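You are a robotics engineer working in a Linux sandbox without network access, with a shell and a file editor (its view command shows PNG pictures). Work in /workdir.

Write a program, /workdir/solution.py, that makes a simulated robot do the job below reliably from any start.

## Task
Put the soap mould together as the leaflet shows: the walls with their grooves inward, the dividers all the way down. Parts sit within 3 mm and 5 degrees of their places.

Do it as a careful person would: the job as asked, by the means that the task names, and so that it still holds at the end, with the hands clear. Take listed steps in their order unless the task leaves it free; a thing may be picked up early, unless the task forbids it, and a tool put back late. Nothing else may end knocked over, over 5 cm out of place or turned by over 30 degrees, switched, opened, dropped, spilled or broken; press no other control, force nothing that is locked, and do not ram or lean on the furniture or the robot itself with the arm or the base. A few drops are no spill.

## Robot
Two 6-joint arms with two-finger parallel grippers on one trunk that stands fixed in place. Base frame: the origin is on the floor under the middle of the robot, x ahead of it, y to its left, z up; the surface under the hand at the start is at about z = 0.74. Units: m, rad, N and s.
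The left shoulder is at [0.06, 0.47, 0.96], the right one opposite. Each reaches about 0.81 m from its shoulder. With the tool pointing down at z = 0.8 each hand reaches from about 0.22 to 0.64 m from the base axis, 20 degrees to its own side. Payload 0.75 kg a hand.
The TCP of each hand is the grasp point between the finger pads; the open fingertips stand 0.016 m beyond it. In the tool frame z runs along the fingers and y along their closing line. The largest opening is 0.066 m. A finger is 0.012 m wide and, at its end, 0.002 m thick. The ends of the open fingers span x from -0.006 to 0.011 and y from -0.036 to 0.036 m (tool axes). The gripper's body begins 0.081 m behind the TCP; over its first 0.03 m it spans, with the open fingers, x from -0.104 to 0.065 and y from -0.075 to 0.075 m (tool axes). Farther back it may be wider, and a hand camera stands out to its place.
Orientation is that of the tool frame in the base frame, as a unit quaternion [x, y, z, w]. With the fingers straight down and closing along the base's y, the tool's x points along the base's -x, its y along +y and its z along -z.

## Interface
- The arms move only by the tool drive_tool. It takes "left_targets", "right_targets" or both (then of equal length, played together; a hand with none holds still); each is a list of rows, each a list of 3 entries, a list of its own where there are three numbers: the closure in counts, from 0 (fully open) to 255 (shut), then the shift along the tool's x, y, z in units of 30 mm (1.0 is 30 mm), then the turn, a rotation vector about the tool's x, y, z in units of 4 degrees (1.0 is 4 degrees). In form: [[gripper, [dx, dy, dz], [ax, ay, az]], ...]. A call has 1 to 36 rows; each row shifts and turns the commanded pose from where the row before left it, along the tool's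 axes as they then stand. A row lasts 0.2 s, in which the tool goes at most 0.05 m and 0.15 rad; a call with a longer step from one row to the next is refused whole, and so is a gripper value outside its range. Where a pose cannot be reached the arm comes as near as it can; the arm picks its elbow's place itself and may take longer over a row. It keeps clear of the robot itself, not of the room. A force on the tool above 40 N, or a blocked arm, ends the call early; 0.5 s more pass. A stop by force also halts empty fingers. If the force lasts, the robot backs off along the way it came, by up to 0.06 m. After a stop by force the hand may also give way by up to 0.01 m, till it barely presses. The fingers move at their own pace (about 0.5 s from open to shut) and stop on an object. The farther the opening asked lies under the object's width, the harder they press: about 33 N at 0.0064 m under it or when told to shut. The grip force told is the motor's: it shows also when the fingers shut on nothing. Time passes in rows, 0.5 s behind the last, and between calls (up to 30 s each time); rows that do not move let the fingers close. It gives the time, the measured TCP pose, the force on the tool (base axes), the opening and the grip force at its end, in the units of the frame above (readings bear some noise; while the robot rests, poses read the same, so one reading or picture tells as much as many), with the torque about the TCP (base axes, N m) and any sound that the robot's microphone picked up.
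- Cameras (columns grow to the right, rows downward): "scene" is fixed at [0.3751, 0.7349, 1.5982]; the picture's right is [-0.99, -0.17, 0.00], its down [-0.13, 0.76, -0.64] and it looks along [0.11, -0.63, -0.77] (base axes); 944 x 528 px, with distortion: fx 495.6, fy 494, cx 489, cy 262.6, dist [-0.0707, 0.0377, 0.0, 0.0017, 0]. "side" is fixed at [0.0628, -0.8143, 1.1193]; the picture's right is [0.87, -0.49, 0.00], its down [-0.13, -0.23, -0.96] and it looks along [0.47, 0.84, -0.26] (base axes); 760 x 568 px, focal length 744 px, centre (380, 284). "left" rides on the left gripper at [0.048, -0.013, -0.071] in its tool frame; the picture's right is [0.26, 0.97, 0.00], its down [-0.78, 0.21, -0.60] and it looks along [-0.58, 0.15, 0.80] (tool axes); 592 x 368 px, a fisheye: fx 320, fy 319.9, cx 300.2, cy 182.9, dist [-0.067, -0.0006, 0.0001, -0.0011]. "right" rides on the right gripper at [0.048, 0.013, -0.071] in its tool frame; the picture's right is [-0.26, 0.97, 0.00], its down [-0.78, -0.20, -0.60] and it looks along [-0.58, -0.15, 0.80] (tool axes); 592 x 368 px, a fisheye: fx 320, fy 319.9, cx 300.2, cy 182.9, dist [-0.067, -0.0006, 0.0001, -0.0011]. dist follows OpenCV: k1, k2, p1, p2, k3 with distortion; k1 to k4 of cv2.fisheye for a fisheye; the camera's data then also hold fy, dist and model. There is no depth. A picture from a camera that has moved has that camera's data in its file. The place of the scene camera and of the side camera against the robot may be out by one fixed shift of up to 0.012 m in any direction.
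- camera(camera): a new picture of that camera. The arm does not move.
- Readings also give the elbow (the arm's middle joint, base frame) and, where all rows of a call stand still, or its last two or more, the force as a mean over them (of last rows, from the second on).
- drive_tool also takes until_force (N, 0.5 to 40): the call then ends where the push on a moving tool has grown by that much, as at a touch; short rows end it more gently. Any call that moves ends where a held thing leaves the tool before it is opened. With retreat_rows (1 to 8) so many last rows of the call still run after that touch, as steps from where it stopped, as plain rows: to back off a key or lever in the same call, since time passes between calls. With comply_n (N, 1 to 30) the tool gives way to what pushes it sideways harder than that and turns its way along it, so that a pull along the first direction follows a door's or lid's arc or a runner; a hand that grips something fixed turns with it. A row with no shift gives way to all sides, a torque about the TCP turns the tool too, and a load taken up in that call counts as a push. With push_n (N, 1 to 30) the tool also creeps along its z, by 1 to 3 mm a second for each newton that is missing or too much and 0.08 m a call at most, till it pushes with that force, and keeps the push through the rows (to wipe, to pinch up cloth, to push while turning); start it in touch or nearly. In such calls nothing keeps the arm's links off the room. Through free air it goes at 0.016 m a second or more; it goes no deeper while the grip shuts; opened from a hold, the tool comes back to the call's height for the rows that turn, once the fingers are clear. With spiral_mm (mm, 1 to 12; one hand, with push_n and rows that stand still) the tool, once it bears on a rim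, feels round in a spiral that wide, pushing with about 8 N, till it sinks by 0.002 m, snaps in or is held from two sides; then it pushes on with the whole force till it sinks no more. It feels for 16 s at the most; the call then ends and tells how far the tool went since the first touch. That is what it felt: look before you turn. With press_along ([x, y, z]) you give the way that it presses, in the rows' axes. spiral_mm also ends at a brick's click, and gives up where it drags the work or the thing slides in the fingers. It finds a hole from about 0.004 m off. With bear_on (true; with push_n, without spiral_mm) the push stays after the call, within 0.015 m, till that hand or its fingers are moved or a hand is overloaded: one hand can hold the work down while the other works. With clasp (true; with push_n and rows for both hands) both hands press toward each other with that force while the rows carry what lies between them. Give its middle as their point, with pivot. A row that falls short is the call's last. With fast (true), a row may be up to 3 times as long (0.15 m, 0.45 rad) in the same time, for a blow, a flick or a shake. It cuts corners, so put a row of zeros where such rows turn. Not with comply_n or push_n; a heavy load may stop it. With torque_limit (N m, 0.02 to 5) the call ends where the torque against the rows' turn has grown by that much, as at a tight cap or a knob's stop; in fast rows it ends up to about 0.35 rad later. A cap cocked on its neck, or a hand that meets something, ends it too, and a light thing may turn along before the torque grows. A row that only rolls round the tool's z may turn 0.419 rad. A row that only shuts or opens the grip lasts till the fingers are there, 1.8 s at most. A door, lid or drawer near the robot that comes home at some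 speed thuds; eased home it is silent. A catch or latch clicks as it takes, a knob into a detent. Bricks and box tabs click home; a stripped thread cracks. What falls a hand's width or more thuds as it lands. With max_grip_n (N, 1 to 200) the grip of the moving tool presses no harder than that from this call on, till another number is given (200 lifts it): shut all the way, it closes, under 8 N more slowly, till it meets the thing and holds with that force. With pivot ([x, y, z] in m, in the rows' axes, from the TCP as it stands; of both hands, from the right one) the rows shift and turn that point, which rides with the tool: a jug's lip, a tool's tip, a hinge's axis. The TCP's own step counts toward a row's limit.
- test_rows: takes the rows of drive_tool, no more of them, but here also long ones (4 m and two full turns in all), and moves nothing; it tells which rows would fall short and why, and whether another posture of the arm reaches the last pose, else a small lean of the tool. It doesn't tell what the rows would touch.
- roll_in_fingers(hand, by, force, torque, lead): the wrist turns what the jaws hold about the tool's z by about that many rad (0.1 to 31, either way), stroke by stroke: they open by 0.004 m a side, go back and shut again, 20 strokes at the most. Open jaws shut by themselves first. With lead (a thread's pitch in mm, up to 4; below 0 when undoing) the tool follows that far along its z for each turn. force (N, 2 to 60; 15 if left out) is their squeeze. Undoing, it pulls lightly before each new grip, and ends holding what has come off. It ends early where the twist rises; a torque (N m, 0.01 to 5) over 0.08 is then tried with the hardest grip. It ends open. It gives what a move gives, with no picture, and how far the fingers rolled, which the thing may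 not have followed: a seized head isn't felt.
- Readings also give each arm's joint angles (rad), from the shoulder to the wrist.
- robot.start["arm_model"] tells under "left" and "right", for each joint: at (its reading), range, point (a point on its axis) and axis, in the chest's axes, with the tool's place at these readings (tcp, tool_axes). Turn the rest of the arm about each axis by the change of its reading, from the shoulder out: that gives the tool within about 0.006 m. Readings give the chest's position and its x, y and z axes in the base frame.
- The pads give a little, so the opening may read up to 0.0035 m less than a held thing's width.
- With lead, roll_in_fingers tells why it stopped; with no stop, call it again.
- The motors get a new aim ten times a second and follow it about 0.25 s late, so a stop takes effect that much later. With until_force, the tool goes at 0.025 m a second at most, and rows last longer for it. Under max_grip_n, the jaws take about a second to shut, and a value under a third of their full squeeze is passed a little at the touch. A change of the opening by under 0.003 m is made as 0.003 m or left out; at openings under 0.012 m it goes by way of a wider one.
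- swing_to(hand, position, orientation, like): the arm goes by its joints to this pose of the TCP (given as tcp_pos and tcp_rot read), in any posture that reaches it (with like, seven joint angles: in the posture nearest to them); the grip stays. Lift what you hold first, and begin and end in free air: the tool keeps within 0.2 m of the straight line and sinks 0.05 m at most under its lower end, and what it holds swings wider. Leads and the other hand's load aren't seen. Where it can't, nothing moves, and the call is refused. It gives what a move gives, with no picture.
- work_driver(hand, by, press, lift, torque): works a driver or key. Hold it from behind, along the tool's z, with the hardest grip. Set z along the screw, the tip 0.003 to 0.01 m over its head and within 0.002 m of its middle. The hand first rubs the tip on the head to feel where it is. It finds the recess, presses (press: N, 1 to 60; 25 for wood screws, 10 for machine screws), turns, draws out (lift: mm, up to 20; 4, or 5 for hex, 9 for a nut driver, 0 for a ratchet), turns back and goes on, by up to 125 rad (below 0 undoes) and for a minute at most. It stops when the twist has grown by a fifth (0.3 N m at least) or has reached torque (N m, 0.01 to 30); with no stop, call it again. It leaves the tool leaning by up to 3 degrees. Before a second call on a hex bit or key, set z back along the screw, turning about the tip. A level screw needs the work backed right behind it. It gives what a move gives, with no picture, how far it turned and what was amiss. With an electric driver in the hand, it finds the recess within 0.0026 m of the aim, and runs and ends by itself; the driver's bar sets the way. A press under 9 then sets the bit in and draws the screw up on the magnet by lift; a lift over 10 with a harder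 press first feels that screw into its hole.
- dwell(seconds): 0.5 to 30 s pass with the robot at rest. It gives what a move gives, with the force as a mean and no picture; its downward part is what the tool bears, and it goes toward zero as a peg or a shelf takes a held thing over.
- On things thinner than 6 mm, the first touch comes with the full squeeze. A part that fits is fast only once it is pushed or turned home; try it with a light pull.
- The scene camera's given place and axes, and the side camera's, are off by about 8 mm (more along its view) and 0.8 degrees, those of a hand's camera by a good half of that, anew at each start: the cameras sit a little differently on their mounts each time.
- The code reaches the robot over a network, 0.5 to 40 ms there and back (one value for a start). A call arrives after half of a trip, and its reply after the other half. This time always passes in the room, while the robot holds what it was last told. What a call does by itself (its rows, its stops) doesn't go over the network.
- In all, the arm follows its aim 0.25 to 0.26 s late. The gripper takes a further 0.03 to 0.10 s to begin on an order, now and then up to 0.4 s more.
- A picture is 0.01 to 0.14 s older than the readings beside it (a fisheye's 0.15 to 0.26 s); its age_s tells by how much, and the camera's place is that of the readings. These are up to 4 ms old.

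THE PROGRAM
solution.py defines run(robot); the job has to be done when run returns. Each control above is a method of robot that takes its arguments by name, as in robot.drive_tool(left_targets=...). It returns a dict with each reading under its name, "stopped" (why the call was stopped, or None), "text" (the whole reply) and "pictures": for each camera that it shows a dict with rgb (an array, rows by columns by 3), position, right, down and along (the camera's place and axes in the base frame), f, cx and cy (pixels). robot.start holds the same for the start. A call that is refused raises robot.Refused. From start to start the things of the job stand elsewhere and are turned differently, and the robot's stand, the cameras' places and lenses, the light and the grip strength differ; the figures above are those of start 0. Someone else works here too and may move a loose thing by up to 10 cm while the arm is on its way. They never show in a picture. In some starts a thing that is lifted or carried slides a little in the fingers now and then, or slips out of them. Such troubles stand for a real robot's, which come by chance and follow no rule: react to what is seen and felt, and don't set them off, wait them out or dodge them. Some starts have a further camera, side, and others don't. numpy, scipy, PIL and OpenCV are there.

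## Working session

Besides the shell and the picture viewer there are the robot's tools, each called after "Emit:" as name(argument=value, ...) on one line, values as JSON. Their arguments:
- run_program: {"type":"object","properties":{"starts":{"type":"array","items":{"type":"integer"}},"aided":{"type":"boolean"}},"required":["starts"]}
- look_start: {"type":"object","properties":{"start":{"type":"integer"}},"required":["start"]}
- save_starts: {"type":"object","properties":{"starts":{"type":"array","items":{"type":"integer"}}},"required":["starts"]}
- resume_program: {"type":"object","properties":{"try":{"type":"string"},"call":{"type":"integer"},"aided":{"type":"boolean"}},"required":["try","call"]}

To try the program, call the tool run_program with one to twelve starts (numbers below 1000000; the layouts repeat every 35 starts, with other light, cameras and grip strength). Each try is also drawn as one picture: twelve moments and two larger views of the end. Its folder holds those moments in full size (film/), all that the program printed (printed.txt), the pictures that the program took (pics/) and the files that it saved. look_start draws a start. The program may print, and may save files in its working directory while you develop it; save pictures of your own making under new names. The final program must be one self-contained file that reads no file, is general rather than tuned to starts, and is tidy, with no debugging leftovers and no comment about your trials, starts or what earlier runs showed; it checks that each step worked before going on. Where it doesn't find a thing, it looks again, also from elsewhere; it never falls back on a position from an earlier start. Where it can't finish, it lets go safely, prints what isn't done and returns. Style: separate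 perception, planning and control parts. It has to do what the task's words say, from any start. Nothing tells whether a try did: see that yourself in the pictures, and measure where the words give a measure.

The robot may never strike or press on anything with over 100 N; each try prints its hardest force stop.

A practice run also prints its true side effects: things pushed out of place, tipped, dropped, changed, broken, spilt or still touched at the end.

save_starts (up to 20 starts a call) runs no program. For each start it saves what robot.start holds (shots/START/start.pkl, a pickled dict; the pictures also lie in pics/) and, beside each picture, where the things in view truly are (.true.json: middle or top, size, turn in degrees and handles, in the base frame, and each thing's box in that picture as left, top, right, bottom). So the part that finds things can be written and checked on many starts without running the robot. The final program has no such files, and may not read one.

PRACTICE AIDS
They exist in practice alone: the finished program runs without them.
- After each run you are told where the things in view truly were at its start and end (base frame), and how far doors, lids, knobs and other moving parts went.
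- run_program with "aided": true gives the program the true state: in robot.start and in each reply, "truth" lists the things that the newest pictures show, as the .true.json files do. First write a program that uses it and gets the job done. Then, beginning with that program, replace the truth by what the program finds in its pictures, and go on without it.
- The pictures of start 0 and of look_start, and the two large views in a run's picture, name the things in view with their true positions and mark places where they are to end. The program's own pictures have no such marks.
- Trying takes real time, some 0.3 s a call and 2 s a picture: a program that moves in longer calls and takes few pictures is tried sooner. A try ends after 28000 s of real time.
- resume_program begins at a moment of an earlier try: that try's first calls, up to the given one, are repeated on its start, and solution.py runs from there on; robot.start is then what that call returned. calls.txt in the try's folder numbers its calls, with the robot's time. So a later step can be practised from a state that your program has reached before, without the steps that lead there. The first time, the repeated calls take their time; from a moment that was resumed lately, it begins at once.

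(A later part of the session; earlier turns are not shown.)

```bash
cd /workdir; cat src/33_calibration.py src/34_finding.py src/35_scene.py src/36_eyes.py
```

```text
# ============================================================================
# Perception: where the hands and their cameras truly are
# ============================================================================

class Calibration:
    """How one arm differs from its readings: offsets of its joints, of its foot and of its tool."""

    SPREAD = np.r_[np.array([1, 0.7, 0.7, 3, 2, 3]) * DEG, [4 * MM, 4 * MM, 2 * MM], [1.2 * MM] * 3, [0.4 * DEG] * 3]
    size = len(SPREAD)

    def __init__(self, arm, mount):
        self.arm = arm
        self.mount = mount              # the camera in the tool's frame
        self.offsets = np.zeros(self.size)

    def nudge(self, step):
        self.offsets = self.offsets + step

    def terms(self):
        return self.offsets / self.SPREAD, [(self, np.diag(1 / self.SPREAD))]

    def tool(self, posture, offsets=None):
        """The true pose of the tool at a posture that is read."""
        offsets = self.offsets if offsets is None else offsets
        return shifted(self.arm.tool(posture + offsets[:6]), offsets[6:9]) @ pose(offsets[9:12], offsets[12:])

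    def posture(self, tool):
        """The posture that is read when the tool is truly at this pose."""
        offsets = self.offsets
        return self.arm.solve(shifted(tool @ inverse(pose(offsets[9:12], offsets[12:])), -offsets[6:9])) - offsets[:6]

    def links(self, posture):
        """Point sets that enclose the upper arm and the forearm."""
        elbow, wrist, _ = self.arm.links(posture + self.offsets[:6])
        return [link_points(self.arm.shoulder, elbow, 0.055), link_points(elbow, wrist, 0.05)]

    def find_fingertips(self, pictures):
        """Correct the camera's place from the open fingers, which are dark in all of its pictures."""
        lens = pictures[0].lens
        behind = np.max([cv2.GaussianBlur(np.maximum(
            soft_step(p.rgb.max(2) - 115, 25), p.colours[..., TABLE] * (p.rgb.max(2) > 60)), (0, 0), 0.8)
            for p in pictures], 0)
        rows, columns = np.nonzero(cv2.morphologyEx(np.uint8(behind < 0.5), cv2.MORPH_OPEN, np.ones((2, 2))))
        dark = np.c_[columns, rows] - 0.5

        def outlines(shift):
            return lens.project(carry(inverse(shifted(self.mount, shift)), fingers(BLADE, FULL_OPENING)))

        corners, found = [], []
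        for outline in outlines(np.zeros(3)):
            ahead = unit(outline[:4].mean(0) - outline[4:].mean(0))
            corners.append((outline @ ahead).argmax())
            near = dark[np.linalg.norm(dark - outline[corners[-1]], axis=1) < 45]
            if len(near) < 100:
                return False
            found.append(near[np.argsort(near @ ahead)[-3:]].mean(0) + ahead)
        fit = optimize.least_squares(lambda shift: np.r_[
            (outlines(shift * MM)[[0, 1], corners] - found).ravel(), shift / 4], np.zeros(3))
        if np.abs(fit.fun).max() > 4:
            return False
        self.mount = shifted(self.mount, fit.x * MM)
        return True


class Reading:
    """The tie between a hand and the posture that was read, for a fit that also finds the calibration."""

    SPREAD = np.array([0.6 * MM] * 3 + [0.12 * DEG] * 3)

    def __init__(self, calibration, posture, hand):
        self.calibration, self.posture, self.hand = calibration, posture, hand

    def terms(self):
        offsets = self.calibration.offsets
        expected = self.calibration.tool(self.posture)
        slopes = np.array([difference(self.calibration.tool(self.posture, offsets + 1e-6 * e), expected)
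                           for e in np.eye(len(offsets))]).T * 1e6
        return difference(self.hand.pose, expected) / self.SPREAD, [
            (self.hand, np.diag(1 / self.SPREAD)), (self.calibration, -slopes / self.SPREAD[:, None])]
# ============================================================================
# Perception: finding things on the table
# ============================================================================

class Ground:
    """A grid over the table top; maps on it are indexed [x, y]."""

    STEP = 4 * MM
    ORIGIN = np.array([0.10, -0.70])
    SHAPE = (240, 351)
    POINTS = ORIGIN + STEP * np.moveaxis(np.indices(SHAPE), 0, -1)

    @classmethod
    def cells(cls, points):
        index = np.rint((points[..., :2] - cls.ORIGIN) / cls.STEP).astype(int)
        return np.clip(index[..., 0], 0, cls.SHAPE[0] - 1), np.clip(index[..., 1], 0, cls.SHAPE[1] - 1)

    @classmethod
    def outline(cls, points, margin=0.0):
        """The cells under the convex hull of these points."""
        out = np.zeros(cls.SHAPE, np.uint8)
        corners = np.int32(np.rint((points[:, 1::-1] - cls.ORIGIN[::-1]) / cls.STEP * 16))
        cv2.fillConvexPoly(out, cv2.convexHull(corners), 1, shift=4)
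        return grown(out, margin) > 0

    @classmethod
    def seen_at(cls, view, height):
        """The colours that a view shows on a level plane, and how far each cell can be trusted."""
        points = carry(inverse(view.camera), np.dstack([cls.POINTS, np.full(cls.SHAPE, TABLE_Z + height)]))
        picture, distance = view.picture, np.linalg.norm(points, axis=2)
        places = picture.lens.project(points)
        colours = np.dstack([pixels_at(picture.colours[..., :3], places), pixels_at(picture.colours[..., 3:], places)])
        shown = picture.lens.inside(places, 1) & (points[..., 2] > 0.3 * distance) & (pixels_at(picture.blind, places) == 0)
        return colours, shown * np.minimum(0.45 / distance, 1.0) ** 3


def grown(chart, margin):
    size = 2 * round(margin / Ground.STEP) + 1
    return cv2.dilate(chart, cv2.getStructuringElement(cv2.MORPH_ELLIPSE, (size, size)))


def evidence(views, colours, heights, doubt=0.15):
    """A map from -1 (bare table) to 1 (something of these colours stands here, up to these heights)."""
    total, weight = np.zeros(Ground.SHAPE), np.full(Ground.SHAPE, doubt)
    for view in views:
        shown, trust = zip(*(Ground.seen_at(view, height) for height in heights))
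        shown, trust = np.array(shown), np.array(trust)
        hidden = shown[..., DARK] + (trust == 0)
        wanted = np.maximum(shown[..., colours].sum(-1), hidden).min(0)
        bare = (shown[..., TABLE] * (trust > 0)).max(0)
        trust = trust.max(0) * np.clip(1 - hidden.max(0), 0, 1) + 2 * trust.max(0) * bare * (len(views) > 1)
        total += trust * (np.minimum(wanted, 1) * 1.3 - 0.3 - 0.7 * bare)
        weight += trust
    return np.float32(total / weight)


def rectangles(chart, length, width, count):
    """The best places for a rectangle with high values inside and low ones round it: (score, pose on the table)."""
    rim, yaws = 14 * MM, np.arange(0, 180, 3) * DEG
    size = math.ceil(math.hypot(length / 2 + rim, width / 2 + rim) / Ground.STEP)
    offsets = (np.moveaxis(np.indices((2 * size + 1,) * 2), 0, -1) - size) * Ground.STEP
    scores = []
    for yaw in yaws:
        along, across = np.moveaxis(np.abs(offsets @ about_z(yaw)[:2, :2]), -1, 0)
        beyond = np.maximum(along - length / 2, across - width / 2)
        inside = soft_step(-beyond, Ground.STEP / 2) * (beyond > -3 * rim)
        outside = soft_step(beyond, Ground.STEP / 2) * (beyond < rim) * np.where(across < width / 2, max(1, 0.4 * length / width), 1)
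        kernel = inside / inside.sum() - 0.5 * outside / outside.sum()
        scores.append(cv2.filter2D(chart, -1, np.float32(kernel), borderType=cv2.BORDER_CONSTANT))
    scores, found = np.array(scores), []
    for _ in range(count):
        turn, row, column = np.unravel_index(scores.argmax(), scores.shape)
        found.append((scores.max(), flat_pose(*Ground.POINTS[row, column], TABLE_Z, yaws[turn])))
        near = np.linalg.norm(Ground.POINTS - Ground.POINTS[row, column], axis=2) < 25 * MM
        scores[(np.abs(wrap(yaws - yaws[turn], math.pi)) < 20 * DEG)[:, None, None] & near] = -np.inf
    return found
# ============================================================================
# Perception: what is known of the room
# ============================================================================

class Thing(Body):
    """A thing of the job. It stands on the table, or at 'seat' in its carrier: the rack, the base or a hand."""

    def __init__(self, shape):
        super().__init__(np.eye(4), shape)
        self.carrier = self.seat = None
        self.place = None               # the place of the mould that it fills

    def __str__(self):
        return self.shape.name

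    @property
    def held(self):
        return self.carrier is not None and not isinstance(self.carrier, Thing)

    def corners(self, where=None):
        return carry(self.pose if where is None else where, lattice(*self.shape.bounds, 1.0))


class Scene:
    """The things of the job, and what else was seen of the table."""

    def __init__(self):
        self.base, self.rack = Thing(BASE), Thing(RACK)
        self.parts = [Thing(place.shape) for place in PLACES]
        self.things = [self.base, self.rack] + self.parts
        dividers = [part for part in self.parts if part.shape.colour == PLASTIC]
        for part, (_, seat) in zip(dividers, RACK_SEATS):
            part.carrier, part.seat = self.rack, seat
        self.floor = np.zeros(Ground.SHAPE, bool)       # where the table top is known to be
        self.tall = np.zeros(Ground.SHAPE, np.float32)  # the height of things that are not of the job

    def group(self, thing):
        """A thing and all that it carries."""
        return [thing] + [part for part in self.parts if part.carrier is thing]

    def standing(self):
        return [thing for thing in self.things if thing.carrier is None]

    def put(self, thing, where):
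        thing.pose = where.copy()
        for part in self.group(thing)[1:]:
            part.pose = where @ part.seat

    def chart_table(self, views):
        """Note the bare table. Any wide patch on it that no thing explains is taken to rise steeply from its front."""
        colours, trust = map(np.array, zip(*(Ground.seen_at(view, 0.0) for view in views)))
        self.floor = (colours[..., TABLE] * trust).sum(0) > 0.35 * trust.sum(0)
        for thing in self.things:
            if not thing.held:
                self.floor |= Ground.outline(thing.corners(), 12 * MM)
        x, y = np.moveaxis(Ground.POINTS, -1, 0)
        patches = np.uint8(~self.floor & (x > 0.3) & (np.abs(y) < 0.56))
        patches = cv2.morphologyEx(patches, cv2.MORPH_OPEN, np.ones((19, 19)))
        self.floor |= (patches == 0) & (ndimage.uniform_filter(np.float32(self.floor), 25) > 0.6)
        self.tall = np.float32(patches * np.minimum(0.02 + 2.5 * Ground.STEP * patches.cumsum(0), 0.29))


def table_tie(thing, sideways, turn):
    level = flat_pose(*thing.pose[:2, 3], TABLE_Z, yaw_of(thing.pose))
    return Tie(None, thing, level, [sideways, sideways, 0.3 * MM, 0.1 * DEG, 0.05 * DEG, turn])


def seat_tie(part):
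    """A part sits in the rack or the mould with some play."""
    if part.carrier.shape is RACK:
        return Tie(part.carrier, part, part.seat, [8 * MM, 0.7 * MM, 0.4 * MM, 3 * DEG, 0.2 * DEG, 0.7 * DEG])
    return Tie(part.carrier, part, part.seat, [0.4 * MM, 0.5 * MM, 0.3 * MM, 1 * DEG, 0.1 * DEG, 0.3 * DEG])


def grip_tie(tool, part, seat):
    """A held part lies flat between the pads, but may slide and swing there."""
    return Tie(tool, part, seat, [3 * MM, 0.8 * MM, 3 * MM, 1 * DEG, 3 * DEG, 0.8 * DEG])


def resting_ties(things, sideways=3 * MM, turn=1.5 * DEG):
    return [table_tie(thing, sideways, turn) if thing.carrier is None else seat_tie(thing) for thing in things]


def turned_round(where):
    return where @ pose(turn=(0, 0, math.pi))


def groove_contrast(views, wall, where):
    """How much the top of a wall changes in colour where, at this pose, it should have its grooves."""
    total = weight = 0.0
    points = carry(where, wall.shape.notches[:, None] + np.array([-9, -1, 0, 1, 9])[:, None] * [MM, 0, 0])
    for view in views:
        picture, places = view.picture, view.project(points)
        trust = (picture.lens.inside(places, 2) & (pixels_at(picture.blind, places) == 0)).all(1) \
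            * np.minimum(np.linalg.norm(places[:, 0] - places[:, -1], axis=1), 30) ** 2
        colours = pixels_at(picture.rgb, places)
        beside = colours[:, [0, -1]].mean(1)
        trust *= pixels_at(picture.colours[..., WALL], places)[:, [0, -1]].min(1)
        total += trust @ (np.linalg.norm(colours[:, 1:-1].mean(1) - beside, axis=1) / (np.linalg.norm(beside, axis=1) + 20))
        weight += trust.sum()
    return total / (weight + 20)


def faces_wrong_way(views, wall):
    return groove_contrast(views, wall, turned_round(wall.pose)) > groove_contrast(views, wall, wall.pose) + 0.02


class Finder:
    """Finds the things on the table in a set of views whose cameras are well known."""

    def __init__(self, scene, views):
        self.scene, self.views = scene, views
        self.found, self.charts = [], {}

    def places_for(self, thing):
        """Where the pictures suggest a thing might stand, best first."""
        shape = thing.shape
        colours, heights = {BASE: ((BOARD, WALL), (4 * MM, 24 * MM)), RACK: ((BOARD, PLASTIC), (4 * MM, 24 * MM))} \
            .get(shape, ((WALL,), (6 * MM, 40 * MM)))
        if shape is BASE:
            colours = tuple({part.shape.colour for part in self.scene.group(thing)})
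        if colours not in self.charts:
            self.charts[colours] = evidence(self.views, list(colours), heights)
        chart = self.charts[colours].copy()
        for other in self.found:
            chart[Ground.outline(other.corners(), 2 * MM)] = -0.5
        return [where for score, where in rectangles(chart, shape.length, shape.thickness, 4) if score > 0.2]

    def trial(self, thing, where):
        """Fit a thing from this pose: its merit, the share of its edges that showed, and the pose found."""
        self.scene.put(thing, where)
        group = self.scene.group(thing)
        cameras = [Tie(None, view.body, view.body.pose, [1.2 * MM] * 3 + [0.25 * DEG] * 3) for view in self.views]
        fit = Fit(self.views, group, resting_ties(group, 20 * MM, 8 * DEG) + cameras, self.found).solve((9, 4))
        if thing.shape.colour == WALL and faces_wrong_way(self.views, thing):
            thing.pose = turned_round(thing.pose)
        found, total = fit.solve((2.5,)).support(group)
        for tie in cameras:
            tie.b.pose = tie.relative
        return found - 0.6 * (total - found), found / (total + 20), thing.pose.copy()

    def accept(self, thing, trial):
        self.scene.put(thing, trial[2])
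        self.found += self.scene.group(thing)

    def confirm(self, thing):
        """Whether a thing still is where it was."""
        before = thing.pose
        trial = self.trial(thing, before)
        self.scene.put(thing, before)
        if trial[1] >= 0.65:
            self.accept(thing, trial)
        return trial[1] >= 0.65

    def find(self, thing):
        """Look for a thing wherever it might be. True if it was found."""
        before, best = thing.pose, (-np.inf, 0, None)
        for where in self.places_for(thing):
            ways = [where, turned_round(where)] if len(self.scene.group(thing)) > 1 else [where]
            best = max([best] + [self.trial(thing, way) for way in ways], key=lambda trial: trial[0])
            if best[1] >= 0.7:
                break
        self.scene.put(thing, before)
        if best[1] >= 0.5:
            self.accept(thing, best)
        return best[1] >= 0.5
# ============================================================================
# Perception: looking with the hands' cameras
# ============================================================================

class HandView(View):
    """A picture from a hand's camera. Its body is the tool, as it stood then."""

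    def __init__(self, hand, picture, arms):
        super().__init__(picture, Body(hand.tool), hand.calibration.mount)
        self.hand = hand
        self.arms = arms        # the posture and the opening of each hand

    @property
    def posture(self):
        return self.arms[self.hand][0]

    def hide_arms(self, more=()):
        pieces = list(more)
        for hand, (posture, opening) in self.arms.items():
            gripper = fingers(between(BLADE, 7), opening) + fingers(between(KNUCKLE, 5), opening)
            gripper += [] if hand is self.hand else GRIPPER_POINTS
            tool = hand.calibration.tool(posture)
            pieces += hand.calibration.links(posture) + [carry(tool, points) for points in gripper]
        self.hide(pieces)

    def reset(self, more=()):
        """Place the camera by the calibration alone."""
        self.mount, self.body.pose = self.hand.calibration.mount, self.hand.calibration.tool(self.posture)
        self.hide_arms(more)

    def tie(self):
        return Tie(None, self.body, self.hand.calibration.tool(self.posture), [1.5 * MM] * 3 + [0.25 * DEG] * 3)


class Eyes:
    """Takes pictures and keeps the scene and the hands' true poses up to date from them."""

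    def __init__(self, robot, hands, scene):
        self.robot, self.hands, self.scene = robot, hands, scene
        self.latest = {}        # each hand's last picture
        self.calibrated = False

    def views(self, hands):
        """A picture from each of these hands, once the arms have come to rest."""
        readings = self.robot.dwell(seconds=0.6)
        for hand in self.hands:
            hand.read(readings)
        views = []
        for hand in hands:
            data = self.robot.camera(camera=hand.name)["pictures"][hand.name]
            picture = Picture(data, self.latest[hand].cast if hand in self.latest else None)
            self.latest[hand] = picture
            views.append(HandView(hand, picture, {other: (other.posture, other.opening) for other in self.hands}))
        return views

    def calibrate(self, views):
        """Find the arms' errors from the base, which is sought in each picture by itself."""
        for hand in self.hands:
            hand.calibration.find_fingertips([view.picture for view in views if view.hand is hand])
        sightings = []
        for view in views:
            view.reset()
            score, where = rectangles(evidence([view], [BOARD], [BASE_TOP]), BASE.length, BASE.thickness, 1)[0]
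            if score > 0.35:
                base = Body(where, BASE)
                ties = [table_tie(base, 0.05, 0.5), Tie(None, view.body, view.body.pose, [6 * MM] * 3 + [3 * DEG] * 3)]
                found, total = Fit([view], [base], ties).solve((24, 12, 6, 3)).support([base])
                if found > max(50, 0.65 * total):
                    sightings.append((found, view, base.pose))
        if {view.hand for _, view, _ in sightings} != set(self.hands):
            raise Trouble("the base was not seen by both hands")
        base = self.scene.base
        base.pose = max(sightings, key=lambda sighting: sighting[0])[2].copy()
        for _, view, where in sightings:
            if where[:3, 0] @ base.pose[:3, 0] < 0:
                where = turned_round(where)
            view.body.pose = base.pose @ inverse(where) @ view.body.pose
        self.adjust([view for _, view, _ in sightings], [base], (6, 3))
        for view in views:
            view.reset()
        self.adjust(views, [base], (12, 6, 3))

    def adjust(self, views, things, reaches):
        """Fit the calibrations, the cameras and these things to the views, all at once."""
        ties = [hand.calibration for hand in self.hands] + resting_ties(things, 0.03, 0.2)
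        ties += [Reading(view.hand.calibration, view.posture, view.body) for view in views]
        return Fit(views, things, ties).solve(reaches)

    def survey(self, views):
        """Find all things in these views of the whole table. Returns those that were not found."""
        scene, first = self.scene, not self.calibrated
        if first:
            self.calibrate(views)
        else:
            for view in views:
                view.reset([hand.load.corners(hand.calibration.tool(posture) @ hand.load.seat)
                            for hand, (posture, _) in view.arms.items() if hand.load is not None])
        finder = Finder(scene, views)
        moved = [thing for thing in scene.standing() if first and thing is not scene.base or not finder.confirm(thing)]
        lost = [thing for thing in moved if not finder.find(thing)]
        if first and not lost:
            self.adjust(views, finder.found, (8, 4, 2.5))
            self.calibrated = True
        scene.chart_table(views)
        return lost

    def look(self, hands, wanted):
        """Refine the poses of these hands and of all that they see. The wanted things have to be among that."""
        views = self.views(hands)
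        resting = [thing for thing in self.scene.things if not thing.held]
        ties, loads = resting_ties(resting), []
        for view in views:
            view.hide_arms()
            ties.append(view.tie())
            if view.hand.load is not None:
                loads.append(view.hand.load)
                view.hand.load.pose = view.body.pose @ view.hand.load.seat
                ties.append(grip_tie(view.body, view.hand.load, view.hand.load.seat))
        groups = [self.scene.group(thing) for thing in wanted]
        fit = Fit(views, resting + loads, ties).solve_warily(groups)
        for group in groups:
            if fit.share(group) < 0.4:
                raise Trouble(f"the {group[0]} is not where it was")
        for view in views:
            view.hand.correction = difference(view.body.pose, view.hand.calibration.tool(view.posture))
            if view.hand.load is not None:
                view.hand.load.seat = inverse(view.body.pose) @ view.hand.load.pose
        return fit
```

```bash
cd /workdir; cat src/40_clear.py src/42_transfers.py src/44_station.py src/46_sights.py
```

```text
# ============================================================================
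# Planning: keeping clear of the things and of the other arm
# ============================================================================

class Terrain:
    """The heights of all that stands on the table, with a narrow and with a wide margin."""

    BODY = np.concatenate(GRIPPER_POINTS)

    def __init__(self, scene, bodies):
        heights = grown(scene.tall, 8 * MM) + np.float32(TABLE_Z)
        heights[Ground.POINTS[..., 0] < PLATFORM_X] = PLATFORM_Z
        for body in bodies:
            for box in body.shape.boxes:
                corners = carry(body.pose, lattice(*box, 1.0))
                cells = Ground.outline(corners)
                heights[cells] = np.maximum(heights[cells], corners[:, 2].max())
        self.narrow, self.wide = grown(heights, 4 * MM), grown(heights, 12 * MM)

    @staticmethod
    def gap(heights, points):
        return (points[..., 2] - heights[Ground.cells(points)]).min(-1)

    def admits(self, tools, opening):
        """Whether the gripper fits at each of these poses, when it is moved with care."""
        blades = np.concatenate(fingers(FINGER_POINTS, opening))
        return (self.gap(self.narrow, carry(tools, blades)) > 1 * MM) & (self.gap(self.wide, carry(tools, self.BODY)) > 6 * MM)


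def hand_points(hand, opening=None):
    """The gripper and its load, in the tool's frame."""
    points = [Terrain.BODY, *fingers(FINGER_POINTS[::3], hand.opening if opening is None else opening)]
    if hand.load is not None:
        points.append(carry(hand.load.seat, lattice(*hand.load.shape.bounds, 15 * MM)))
    return np.concatenate(points)


def arm_points(hand, postures):
    """Points on an arm, its gripper and its load, for each of these postures."""
    return [np.concatenate([*hand.calibration.links(posture), carry(hand.calibration.tool(posture), hand_points(hand))])
            for posture in postures]


def apart(points, others, distance=40 * MM):
    """Whether each of these point sets keeps its distance from all of the others."""
    tree = cKDTree(np.concatenate(others))
    return all(np.isinf(tree.query(some, distance_upper_bound=distance)[0]).all() for some in points)


def joint_line(start, end, step=0.06):
    """Postures from start to end, which slow down toward both."""
    count = math.ceil(np.max(np.abs(end - start) * [1, 1, 1, 0.7, 0.7, 0.7]) / step) + 1
    shares = np.arange(1, count + 1) / count
    return start + (shares - 0.1 * np.sin(2 * math.pi * shares))[:, None] * (end - start)


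class Router:
    """Ways for one hand through free air, while the other stands still."""

    def __init__(self, hand, other, terrain):
        self.hand, self.terrain = hand, terrain
        self.other = arm_points(other, [other.posture])
        self.points = hand_points(hand)
        self.checked = {}

    def clear(self, start, end):
        key = (start.tobytes(), end.tobytes())
        if key not in self.checked:
            line = joint_line(start, end, 0.03)
            tools = self.hand.calibration.tool(np.r_[[start], line])
            gaps = Terrain.gap(self.terrain.wide, carry(tools, self.points))
            from_ends = np.linalg.norm(tools[:, None, :3, 3] - tools[[0, -1], :3, 3], axis=2)
            wanted = np.minimum(25 * MM, (np.maximum(gaps[[0, -1]], 4 * MM) - 4 * MM + 0.25 * from_ends).min(1))
            self.checked[key] = (gaps >= wanted).all() and apart(arm_points(self.hand, line[::-2]), self.other, 30 * MM)
        return self.checked[key]

    def above(self, posture):
        """Postures that lie higher than this one, some also nearer to the shoulder."""
        tool = self.hand.calibration.tool(posture)
        inward = unit((self.hand.arm.shoulder - tool[:3, 3]) * [1, 1, 0])
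        tools = np.array([shifted(tool, up * UP + back * inward) for up, back in
                          ((0.03, 0), (0.07, 0), (0.07, 0.04), (0.13, 0.03), (0.13, 0.12), (0.2, 0.2))])
        postures = self.hand.calibration.posture(tools)
        return list(postures[self.hand.arm.ease(postures) > 0])

    def route(self, goal):
        """The postures of a clear way to the goal, or None."""
        start, home = self.hand.posture, self.hand.home
        ways = [[start, *first, *middle, *last, goal]
                for first in [[]] + [[posture] for posture in self.above(start)] for middle in ([], [home])
                for last in [[]] + [[posture] for posture in self.above(goal)]]
        ways.sort(key=lambda way: np.abs(np.diff(way, axis=0)).max(1).sum() + 0.1 * len(way))
        for way in ways:
            if all(self.clear(a, b) for a, b in zip(way, way[1:])):
                return np.concatenate([joint_line(a, b) for a, b in zip(way, way[1:])])
        return None
# ============================================================================
# Planning: which hand takes which part, and how
# ============================================================================

class Grasps:
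    """Poses of the tool in a part's frame, each with a cost. The fingers lean along the part, if at all."""

    def __init__(self, shape, depth, offsets):
        choices = list(itertools.product(offsets, (-1, 1), (0, math.pi), np.arange(-30, 36, 5) * DEG))
        self.poses = np.array([pointing_down((sign * offset * MM, 0, shape.height - depth * MM), yaw, tilt)
                               for offset, sign, yaw, tilt in choices])
        self.costs = np.array([(offset / 22) ** 2 + (tilt / (18 * DEG)) ** 2 for offset, _, _, tilt in choices])
        self.opening = shape.thickness + 16 * MM
        # A wall that is out of reach otherwise is taken from the side, so that it tips over a little in the grip.
        self.leans = np.array([0, -9, 9, -18, 18] if shape.colour == WALL else [0]) * DEG
        grip = pose((0, 0, shape.height - depth * MM))
        self.tipped = np.array([grip @ pose(turn=(lean, 0, 0)) @ inverse(grip) for lean in self.leans])


GRASPS = {SIDE_WALL: Grasps(SIDE_WALL, 18, (13, 25, 42)), END_WALL: Grasps(END_WALL, 16, (11, 25, 42, 56)),
          LONG_DIVIDER: Grasps(LONG_DIVIDER, 14, (12, 28)), SHORT_DIVIDER: Grasps(SHORT_DIVIDER, 8, (0, 12))}
HOVER = 70 * MM         # from how far above a grasp the hand looks, and how far it lifts


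def strain(hand, tools, lift):
    """A cost for each of these poses of the tool, which grows toward the end of the arm's range."""
    ease = np.minimum(*(hand.arm.ease(hand.calibration.posture(shifted(tools, up * UP))) for up in (0, lift)))
    return np.where(ease > 0.04, 0.25 / (np.maximum(ease, 0) + 0.05), np.inf)


def grasp_strain(hand, shape, poses, terrain=None, lift=HOVER):
    """The strain of each grasp, for a part at each of these poses."""
    tools = np.asarray(poses)[:, None] @ GRASPS[shape].poses
    costs = strain(hand, tools, lift)
    if terrain is not None:
        reached = np.isfinite(costs)
        costs[reached] = np.where(terrain.admits(tools[reached], GRASPS[shape].opening), costs[reached], np.inf)
    return costs


class Transfer:
    """A hand takes a part by a grasp to a goal: its seat in a place of the mould, or a pose on the table."""

    def __init__(self, cost, hand, part, grasp, lean, goal, place=None):
        self.cost, self.hand, self.part, self.goal, self.place = cost, hand, part, goal, place
        grasps = GRASPS[part.shape]
        self.grasp, self.tipped = grasps.poses[grasp], grasps.tipped[lean]
        self.opening = grasps.opening + 30 * MM * abs(grasps.leans[lean])


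class Planner:
    """Chooses the transfers."""

    DETOUR = 15.0       # the cost of setting a part down on the way

    def __init__(self, scene, hands):
        self.scene, self.hands = scene, hands

    def terrain(self, without=()):
        return Terrain(self.scene, [thing for thing in self.scene.things if not thing.held and thing not in without])

    def open_places(self):
        """The places that are still empty, step by step."""
        filled = [part.place for part in self.scene.parts]
        return [places for places in ([place for place in step if place not in filled] for step in STEPS) if places]

    def free_parts(self, shape):
        return [part for part in self.scene.parts if part.shape is shape and part.place is None]

    def pick_costs(self, part):
        """For each hand and grasp: the cost of taking a part from where it is, and the best lean for that."""
        terrain, grasps = self.terrain([part]), GRASPS[part.shape]
        costs = np.array([grasp_strain(hand, part.shape, part.pose @ grasps.tipped, terrain) for hand in self.hands])
        costs += grasps.costs + 60 * np.abs(grasps.leans)[:, None]
        return costs.min(1), costs.argmin(1)

    def place_costs(self, place, base, terrain):
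        """For each hand, seat and grasp: the cost of filling a place, with the base at this pose."""
        return np.array([2 * grasp_strain(hand, place.shape, base @ place.seats, terrain, place.entry + 25 * MM)
                         for hand in self.hands])

    def direct(self, part, place):
        picks, leans = self.pick_costs(part)
        costs = picks[:, None] + self.place_costs(place, self.scene.base.pose, self.terrain([part]))
        hand, seat, grasp = np.unravel_index(costs.argmin(), costs.shape)
        return Transfer(costs.min(), self.hands[hand], part, grasp, leans[hand, grasp], place.seats[seat], place)

    def spots(self, part, taken):
        """Poses on the table where a wall can stand with room round it."""
        taken = grown(np.uint8(taken | ~self.scene.floor), 24 * MM) > 0
        x, y, yaw = np.meshgrid(np.arange(0.24, 0.63, 0.035), np.arange(-0.56, 0.57, 0.04), np.arange(8) * math.pi / 4)
        poses = flat_pose(x.ravel(), y.ravel(), TABLE_Z, yaw.ravel())
        return poses[~taken[Ground.cells(carry(poses, lattice(*part.shape.bounds, 20 * MM)))].any(1)]

    def aside(self, part, places, base, keep_free=False):
        """The transfer of a wall to a spot on the table from which it goes best into one of these places."""
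        terrain, grasps, (picks, leans) = self.terrain([part]), GRASPS[part.shape], self.pick_costs(part)
        ends = np.min([self.place_costs(place, base, Terrain(self.scene, ())) for place in places], axis=(0, 2))

        def costs_via(spots, terrain):
            there = np.array([grasp_strain(hand, part.shape, spots, terrain) for hand in self.hands])
            onward = (there + (grasps.costs + ends)[:, None]).min((0, 2))
            return picks[:, None] + there + onward[:, None]

        spots = self.spots(part, (terrain.narrow > TABLE_Z + 1 * MM) | keep_free)
        if not len(spots):
            raise Trouble(f"there is no room to set a {part} down")
        spots = spots[np.argsort(costs_via(spots, None).min((0, 2)))[:40]]
        costs = costs_via(spots, terrain)
        hand, spot, grasp = np.unravel_index(costs.argmin(), costs.shape)
        return Transfer(costs.min(), self.hands[hand], part, grasp, leans[hand, grasp], spots[spot])

    def onward(self, hand):
        """The transfer for a part that is in the hand already."""
        part, terrain, grasps = hand.load, self.terrain(), GRASPS[hand.load.shape]
        grasp = np.linalg.norm([difference(one, inverse(part.seat)) * [1, 1, 1, 0.1, 0.1, 0.1] for one in grasps.poses], axis=1).argmin()
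        options = [Transfer(cost, hand, part, grasp, 0, seat, place) for place in self.open_places()[0] if place.shape is part.shape
                   for seat, cost in zip(place.seats, self.place_costs(place, self.scene.base.pose, terrain)[self.hands.index(hand), :, grasp])]
        if part.shape.colour == WALL:
            spots = self.spots(part, terrain.narrow > TABLE_Z + 1 * MM)
            costs = strain(hand, spots @ grasps.poses[grasp], HOVER) + 2 * self.DETOUR
            options += [Transfer(costs[k], hand, part, grasp, 0, spots[k]) for k in np.argsort(costs)[:1]]
        best = min(options, key=lambda transfer: transfer.cost, default=None)
        if best is None or np.isinf(best.cost):
            raise Trouble(f"the {hand.name} hand cannot bring the {part} anywhere")
        return best

    def next_transfer(self):
        """The transfer that best begins what is left of the present step."""
        places = self.open_places()[0]
        parts = self.free_parts(places[0].shape)
        table = {(part, place): self.direct(part, place) for part in parts for place in places}
        limit = 2 * self.DETOUR if places[0].shape.colour == WALL else 1e6
        pairs = min(([table[pair] for pair in zip(order, places)] for order in itertools.permutations(parts)),
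                    key=lambda transfers: sum(min(transfer.cost, limit) for transfer in transfers))
        best = min(pairs, key=lambda transfer: transfer.cost)
        if best.cost > self.DETOUR and best.part.shape.colour == WALL:
            for pair in pairs:
                detour = self.aside(pair.part, [pair.place], self.scene.base.pose)
                if detour.cost + self.DETOUR / 3 < best.cost:
                    return detour
        if np.isinf(best.cost):
            raise Trouble(f"no hand can bring a {best.part} to its place")
        return best
# ============================================================================
# Planning: sliding the base to where both hands reach all of it
# ============================================================================

def base_at(ways):
    """Poses of the base for rows of (x, y, yaw)."""
    return flat_pose(ways[..., 0], ways[..., 1], TABLE_Z, ways[..., 2])


class Slide:
    """A way for the base, and the walls that stand in it."""

    def __init__(self, poses, obstacles, cost):
        self.poses, self.obstacles, self.cost = poses, obstacles, cost

    def swept(self, base):
        return np.any([Ground.outline(base.corners(where), 8 * MM) for where in self.poses], 0)


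class Stations:
    """Chooses where the base is to stand and how it gets there."""

    NEAR_EDGE = 0.198
    ROOM = 16 * MM
    OUTLINE = lattice(BASE.bounds[0], BASE.bounds[1] * [1, 1, 0], 14 * MM)

    def __init__(self, planner):
        self.planner, self.scene = planner, planner.scene
        rim = self.OUTLINE[(np.abs(self.OUTLINE[:, :2]) > BASE.bounds[1, :2] - 1e-6).any(1)]
        self.rim = np.unique(rim, axis=0)
        self.bare = Terrain(self.scene, ())
        self.picks = {shape: self.pick_costs(shape) for shape in GRASPS}
        self.rows, self.costs = self.candidates()

    def pick_costs(self, shape):
        """For each hand and grasp: the cost of getting the parts of a shape, walls also by way of the table."""
        parts = self.planner.free_parts(shape)
        costs = np.array([self.planner.pick_costs(part)[0] for part in parts] or [np.zeros((2, 1))])
        if shape.colour == PLASTIC:
            return costs.max(0)
        detour = np.where(costs.min(2, keepdims=True) < Planner.DETOUR, Planner.DETOUR / 3, Planner.DETOUR)
        return np.minimum(costs, GRASPS[shape].costs + detour).mean(0)

    def cost(self, base):
        """How awkward it is to fill the empty places with the base at this pose."""
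        return sum((self.picks[place.shape][:, None] + self.planner.place_costs(place, base, self.bare)).min()
                   for step in self.planner.open_places() for place in step)

    def candidates(self):
        """Rows of (x, y, yaw) near the robot, and their costs."""
        rows = []
        for y, yaw in itertools.product(np.arange(0.02, 0.075, 0.01), np.array([-6, 0, 6, 90]) * DEG):
            rows.append((self.NEAR_EDGE - (self.rim @ about_z(yaw)[0]).min(), y, yaw))
        costs = np.array([self.cost(base_at(np.array(row))) for row in rows])
        best = np.argsort(costs)[:(costs < costs.min() + 4).sum()]
        return np.array(rows)[best], costs[best]

    def well_placed(self):
        return self.cost(self.scene.base.pose) < self.costs.min(initial=np.inf) + 4.5

    def distances(self):
        """Maps of the distance from what must stay, and from each wall that stands on the table."""
        scene = self.scene
        walls = [thing for thing in scene.standing() if thing.shape.colour == WALL]
        fixed = (scene.tall > 0) | (Ground.POINTS[..., 0] < self.NEAR_EDGE - self.ROOM - Ground.STEP)
        for thing in scene.group(scene.rack):
            fixed |= Ground.outline(thing.corners())
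        return walls, [ndimage.distance_transform_edt(~cells) * Ground.STEP
                       for cells in [fixed] + [Ground.outline(wall.corners()) for wall in walls]]

    def ways(self, start, end):
        """The straight way, and ways that do all their turning at one spot: each as four corners."""
        ways = [np.linspace(start, end, 4)]
        for x, y in itertools.product(np.arange(0.31, 0.56, 0.03), np.arange(-0.15, 0.16, 0.03)):
            ways.append([start, (x, y, start[2]), (x, y, end[2]), end])
        return np.array(ways)

    def best_slide(self):
        """The best way to a good station; its obstacles have to be set aside first."""
        start = np.r_[self.scene.base.pose[:2, 3], yaw_of(self.scene.base.pose)]
        walls, distances = self.distances()
        wanted = [min(self.ROOM, chart[Ground.cells(carry(base_at(start), self.rim))].min() - 3 * MM) for chart in distances]
        best = Slide(None, [], np.inf)
        for station, cost in zip(self.rows, self.costs):
            if cost > best.cost:
                break
            corners = self.ways(start, np.r_[station[:2], start[2] + wrap(station[2] - start[2], math.pi)])
            rows = np.linspace(corners[:, :-1], corners[:, 1:], 10, axis=2).reshape(len(corners), -1, 3)
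            cells = Ground.cells(carry(base_at(rows), self.rim))
            gaps = np.array([chart[cells].min(2) for chart in distances])
            blocked = gaps.min(2) < np.array(wanted)[:, None]
            lengths = (np.linalg.norm(np.diff(corners, axis=1) * [1, 1, 0.2], axis=2)).sum(1)
            tight = np.where(blocked[..., None], 0, np.maximum(30 * MM - gaps, 0))[1:].sum(0).mean(1)
            costs = np.where(blocked[0], np.inf, cost + 4 * blocked.sum(0) + 10 * lengths + 100 * tight)
            way = costs.argmin()
            if costs[way] < best.cost:
                steps = [np.linspace(a, b, 2 + int(np.linalg.norm((b - a) * [1, 1, 0.2]) / (12 * MM)))[1:]
                         for a, b in zip(corners[way], corners[way, 1:]) if np.abs(b - a).max() > 1e-3]
                best = Slide(base_at(np.concatenate([[start]] + steps)),
                             [wall for wall, hit in zip(walls, blocked[1:, way]) if hit], costs[way])
        if best.poses is None:
            raise Trouble("the base cannot be slid within reach")
        return best


class PinGrasps:
    """Chooses how the two hands hold the base by its pins along a way."""

    OPENING = 28 * MM
    CHOICES = list(itertools.product(range(4), np.arange(24) * 15 * DEG, np.array([0, 12, 24, 33]) * DEG))
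    POSES = np.array([pointing_down(PINS[pin] - 10 * MM * UP, yaw, tilt) for pin, yaw, tilt in CHOICES])

    def __init__(self, planner):
        self.hands, self.terrain = planner.hands, planner.terrain([planner.scene.base])

    def options(self, hand, poses):
        """For each grasp: how many of the poses it can follow, and its cost up to each of them."""
        tools = poses[None] @ self.POSES[:, None]
        costs = strain(hand, tools, HOVER / 2)
        costs[:, 0] = strain(hand, tools[:, 0], HOVER)
        costs += np.array([(tilt / (30 * DEG)) ** 2 for _, _, tilt in self.CHOICES])[:, None]
        # A pin creeps out of the fingers unless it is drawn along their closing line.
        across = (np.diff(tools[..., :3, 3], axis=1) * unit(np.cross(tools[:, 1:, :3, 1], UP))).sum(2)
        costs[:, 1:] += (np.abs(across).cumsum(1) / (70 * MM)) ** 2
        roll = hand.calibration.posture(tools)[..., 5]
        costs[:, 1:][np.abs(np.diff(roll)) > 1] = np.inf
        reached = np.isfinite(np.maximum.accumulate(costs, 1))
        costs[reached] = np.where(self.terrain.admits(tools[reached], self.OPENING), costs[reached], np.inf)
        return np.maximum.accumulate(costs, 1)

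    def best(self, poses):
        """The grasps of both hands, and the first part of the way, which they can follow."""
        left, right = (self.options(hand, poses) for hand in self.hands)
        wrists = carry(self.POSES, [[0, 0, -0.12]])[:, 0]
        crowding = (0.25 / (np.linalg.norm(wrists[:, None] - wrists, axis=2) + 1e-3)) ** 6
        for end in [*range(len(poses) - 1, 2, -2), min(2, len(poses) - 1)]:
            costs = left[:, end, None] + right[:, end] + crowding
            for pair in np.argsort(costs, axis=None)[:120:3]:
                grasps = self.POSES[list(np.unravel_index(pair, costs.shape))]
                if costs.flat[pair] < 9 and self.keep_apart(grasps, poses[:end + 1]):
                    return dict(zip(self.hands, grasps)), poses[:end + 1]
        raise Trouble("the hands cannot both hold the base")

    def keep_apart(self, grasps, poses):
        for where in poses[::-4]:
            a, b = (arm_points(hand, [hand.calibration.posture(where @ grasp)]) for hand, grasp in zip(self.hands, grasps))
            if not apart(a, b, 50 * MM):
                return False
        return True
# ============================================================================
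# Planning: from where the idle hand watches
# ============================================================================

def sight_poses(hand, lens, target):
    """Poses of the tool from which its camera has the target in the part of the picture that the fingers leave free."""
    ray = lens.rays(np.array([lens.centre[0], 0.26 * lens.height]))
    across = unit(np.cross([0, 1, 0], ray))
    to_camera = np.array([across, np.cross(ray, across), ray])
    x, y, _ = target - hand.arm.shoulder
    poses = []
    for turn, dip, distance, roll in itertools.product(
            np.arange(-4, 5) * 22 * DEG, np.array([28, 41, 54]) * DEG, (0.2, 0.26, 0.33), np.arange(4) * math.pi / 2):
        camera = np.eye(4)
        camera[:3, :3] = about_z(math.atan2(y, x) + turn) @ about_y(math.pi / 2 + dip) @ about_z(roll)
        camera[:3, 3] = target - distance * camera[:3, 2]
        camera[:3, :3] = camera[:3, :3] @ to_camera
        poses.append(camera @ inverse(hand.calibration.mount))
    return np.array(poses)


class Sights:
    """Ranks the postures from which one hand can watch the other put a part into the mould."""

    TOLERANCE = np.array([2.0, 2.0, 2.5]) * MM
    TRIED = 45

    def __init__(self, planner, eyes, watcher, transfer):
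        self.scene, self.eyes, self.watcher, self.worker = planner.scene, eyes, watcher, transfer.hand
        self.terrain, self.part, self.place = planner.terrain(), transfer.part, transfer.place
        self.seat = self.scene.base.pose @ transfer.goal
        self.postures = [self.worker.calibration.posture(shifted(self.seat, up * UP) @ inverse(self.part.seat))
                         for up in (self.place.entry + 3 * MM, 0, self.place.entry + 25 * MM)]

    def reachable(self):
        hand, lens = self.watcher, self.eyes.latest[self.watcher].lens
        tools = sight_poses(hand, lens, self.seat[:3, 3] + 45 * MM * UP)
        postures = hand.calibration.posture(tools)
        gaps = Terrain.gap(self.terrain.wide, carry(tools, hand_points(hand, FULL_OPENING)))
        postures = postures[(hand.arm.ease(postures) > 0.12) & (gaps > 25 * MM)]
        worker = arm_points(self.worker, self.postures)
        postures = [posture for posture in postures if apart(arm_points(hand, [posture]), worker, 50 * MM)]
        return [postures[k] for k in np.random.default_rng(0).permutation(len(postures))[:self.TRIED]]

    def doubt(self, posture):
        """How uncertain the ends of the part would be against the base, as seen from here."""
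        arms = {self.watcher: (posture, FULL_OPENING), self.worker: (self.postures[0], self.worker.opening)}
        view = HandView(self.watcher, copy.copy(self.eyes.latest[self.watcher]), arms)
        view.reset()
        part, mould = Body(shifted(self.seat, (self.place.entry + 3 * MM) * UP), self.part.shape), self.scene.group(self.scene.base)
        fit = Fit([view], [part] + mould, [view.tie(), grip_tie(None, part, part.pose)] + resting_ties(mould))
        fit.edges = [Edges(view, fit.bodies, step=2 * Edges.STEP)]
        fit.information = fit.equations(1.0, assume_seen=True)[0]
        spread = fit.spread(part, self.scene.base, part.shape.bounds * [1, 0, 0]) / self.TOLERANCE
        along = np.abs(self.seat[:3, 0] @ self.scene.base.pose[:3, :3])
        return np.linalg.norm(spread * (1 + 1.5 * along))

    def ranked(self):
        return sorted(self.reachable(), key=self.doubt)
```

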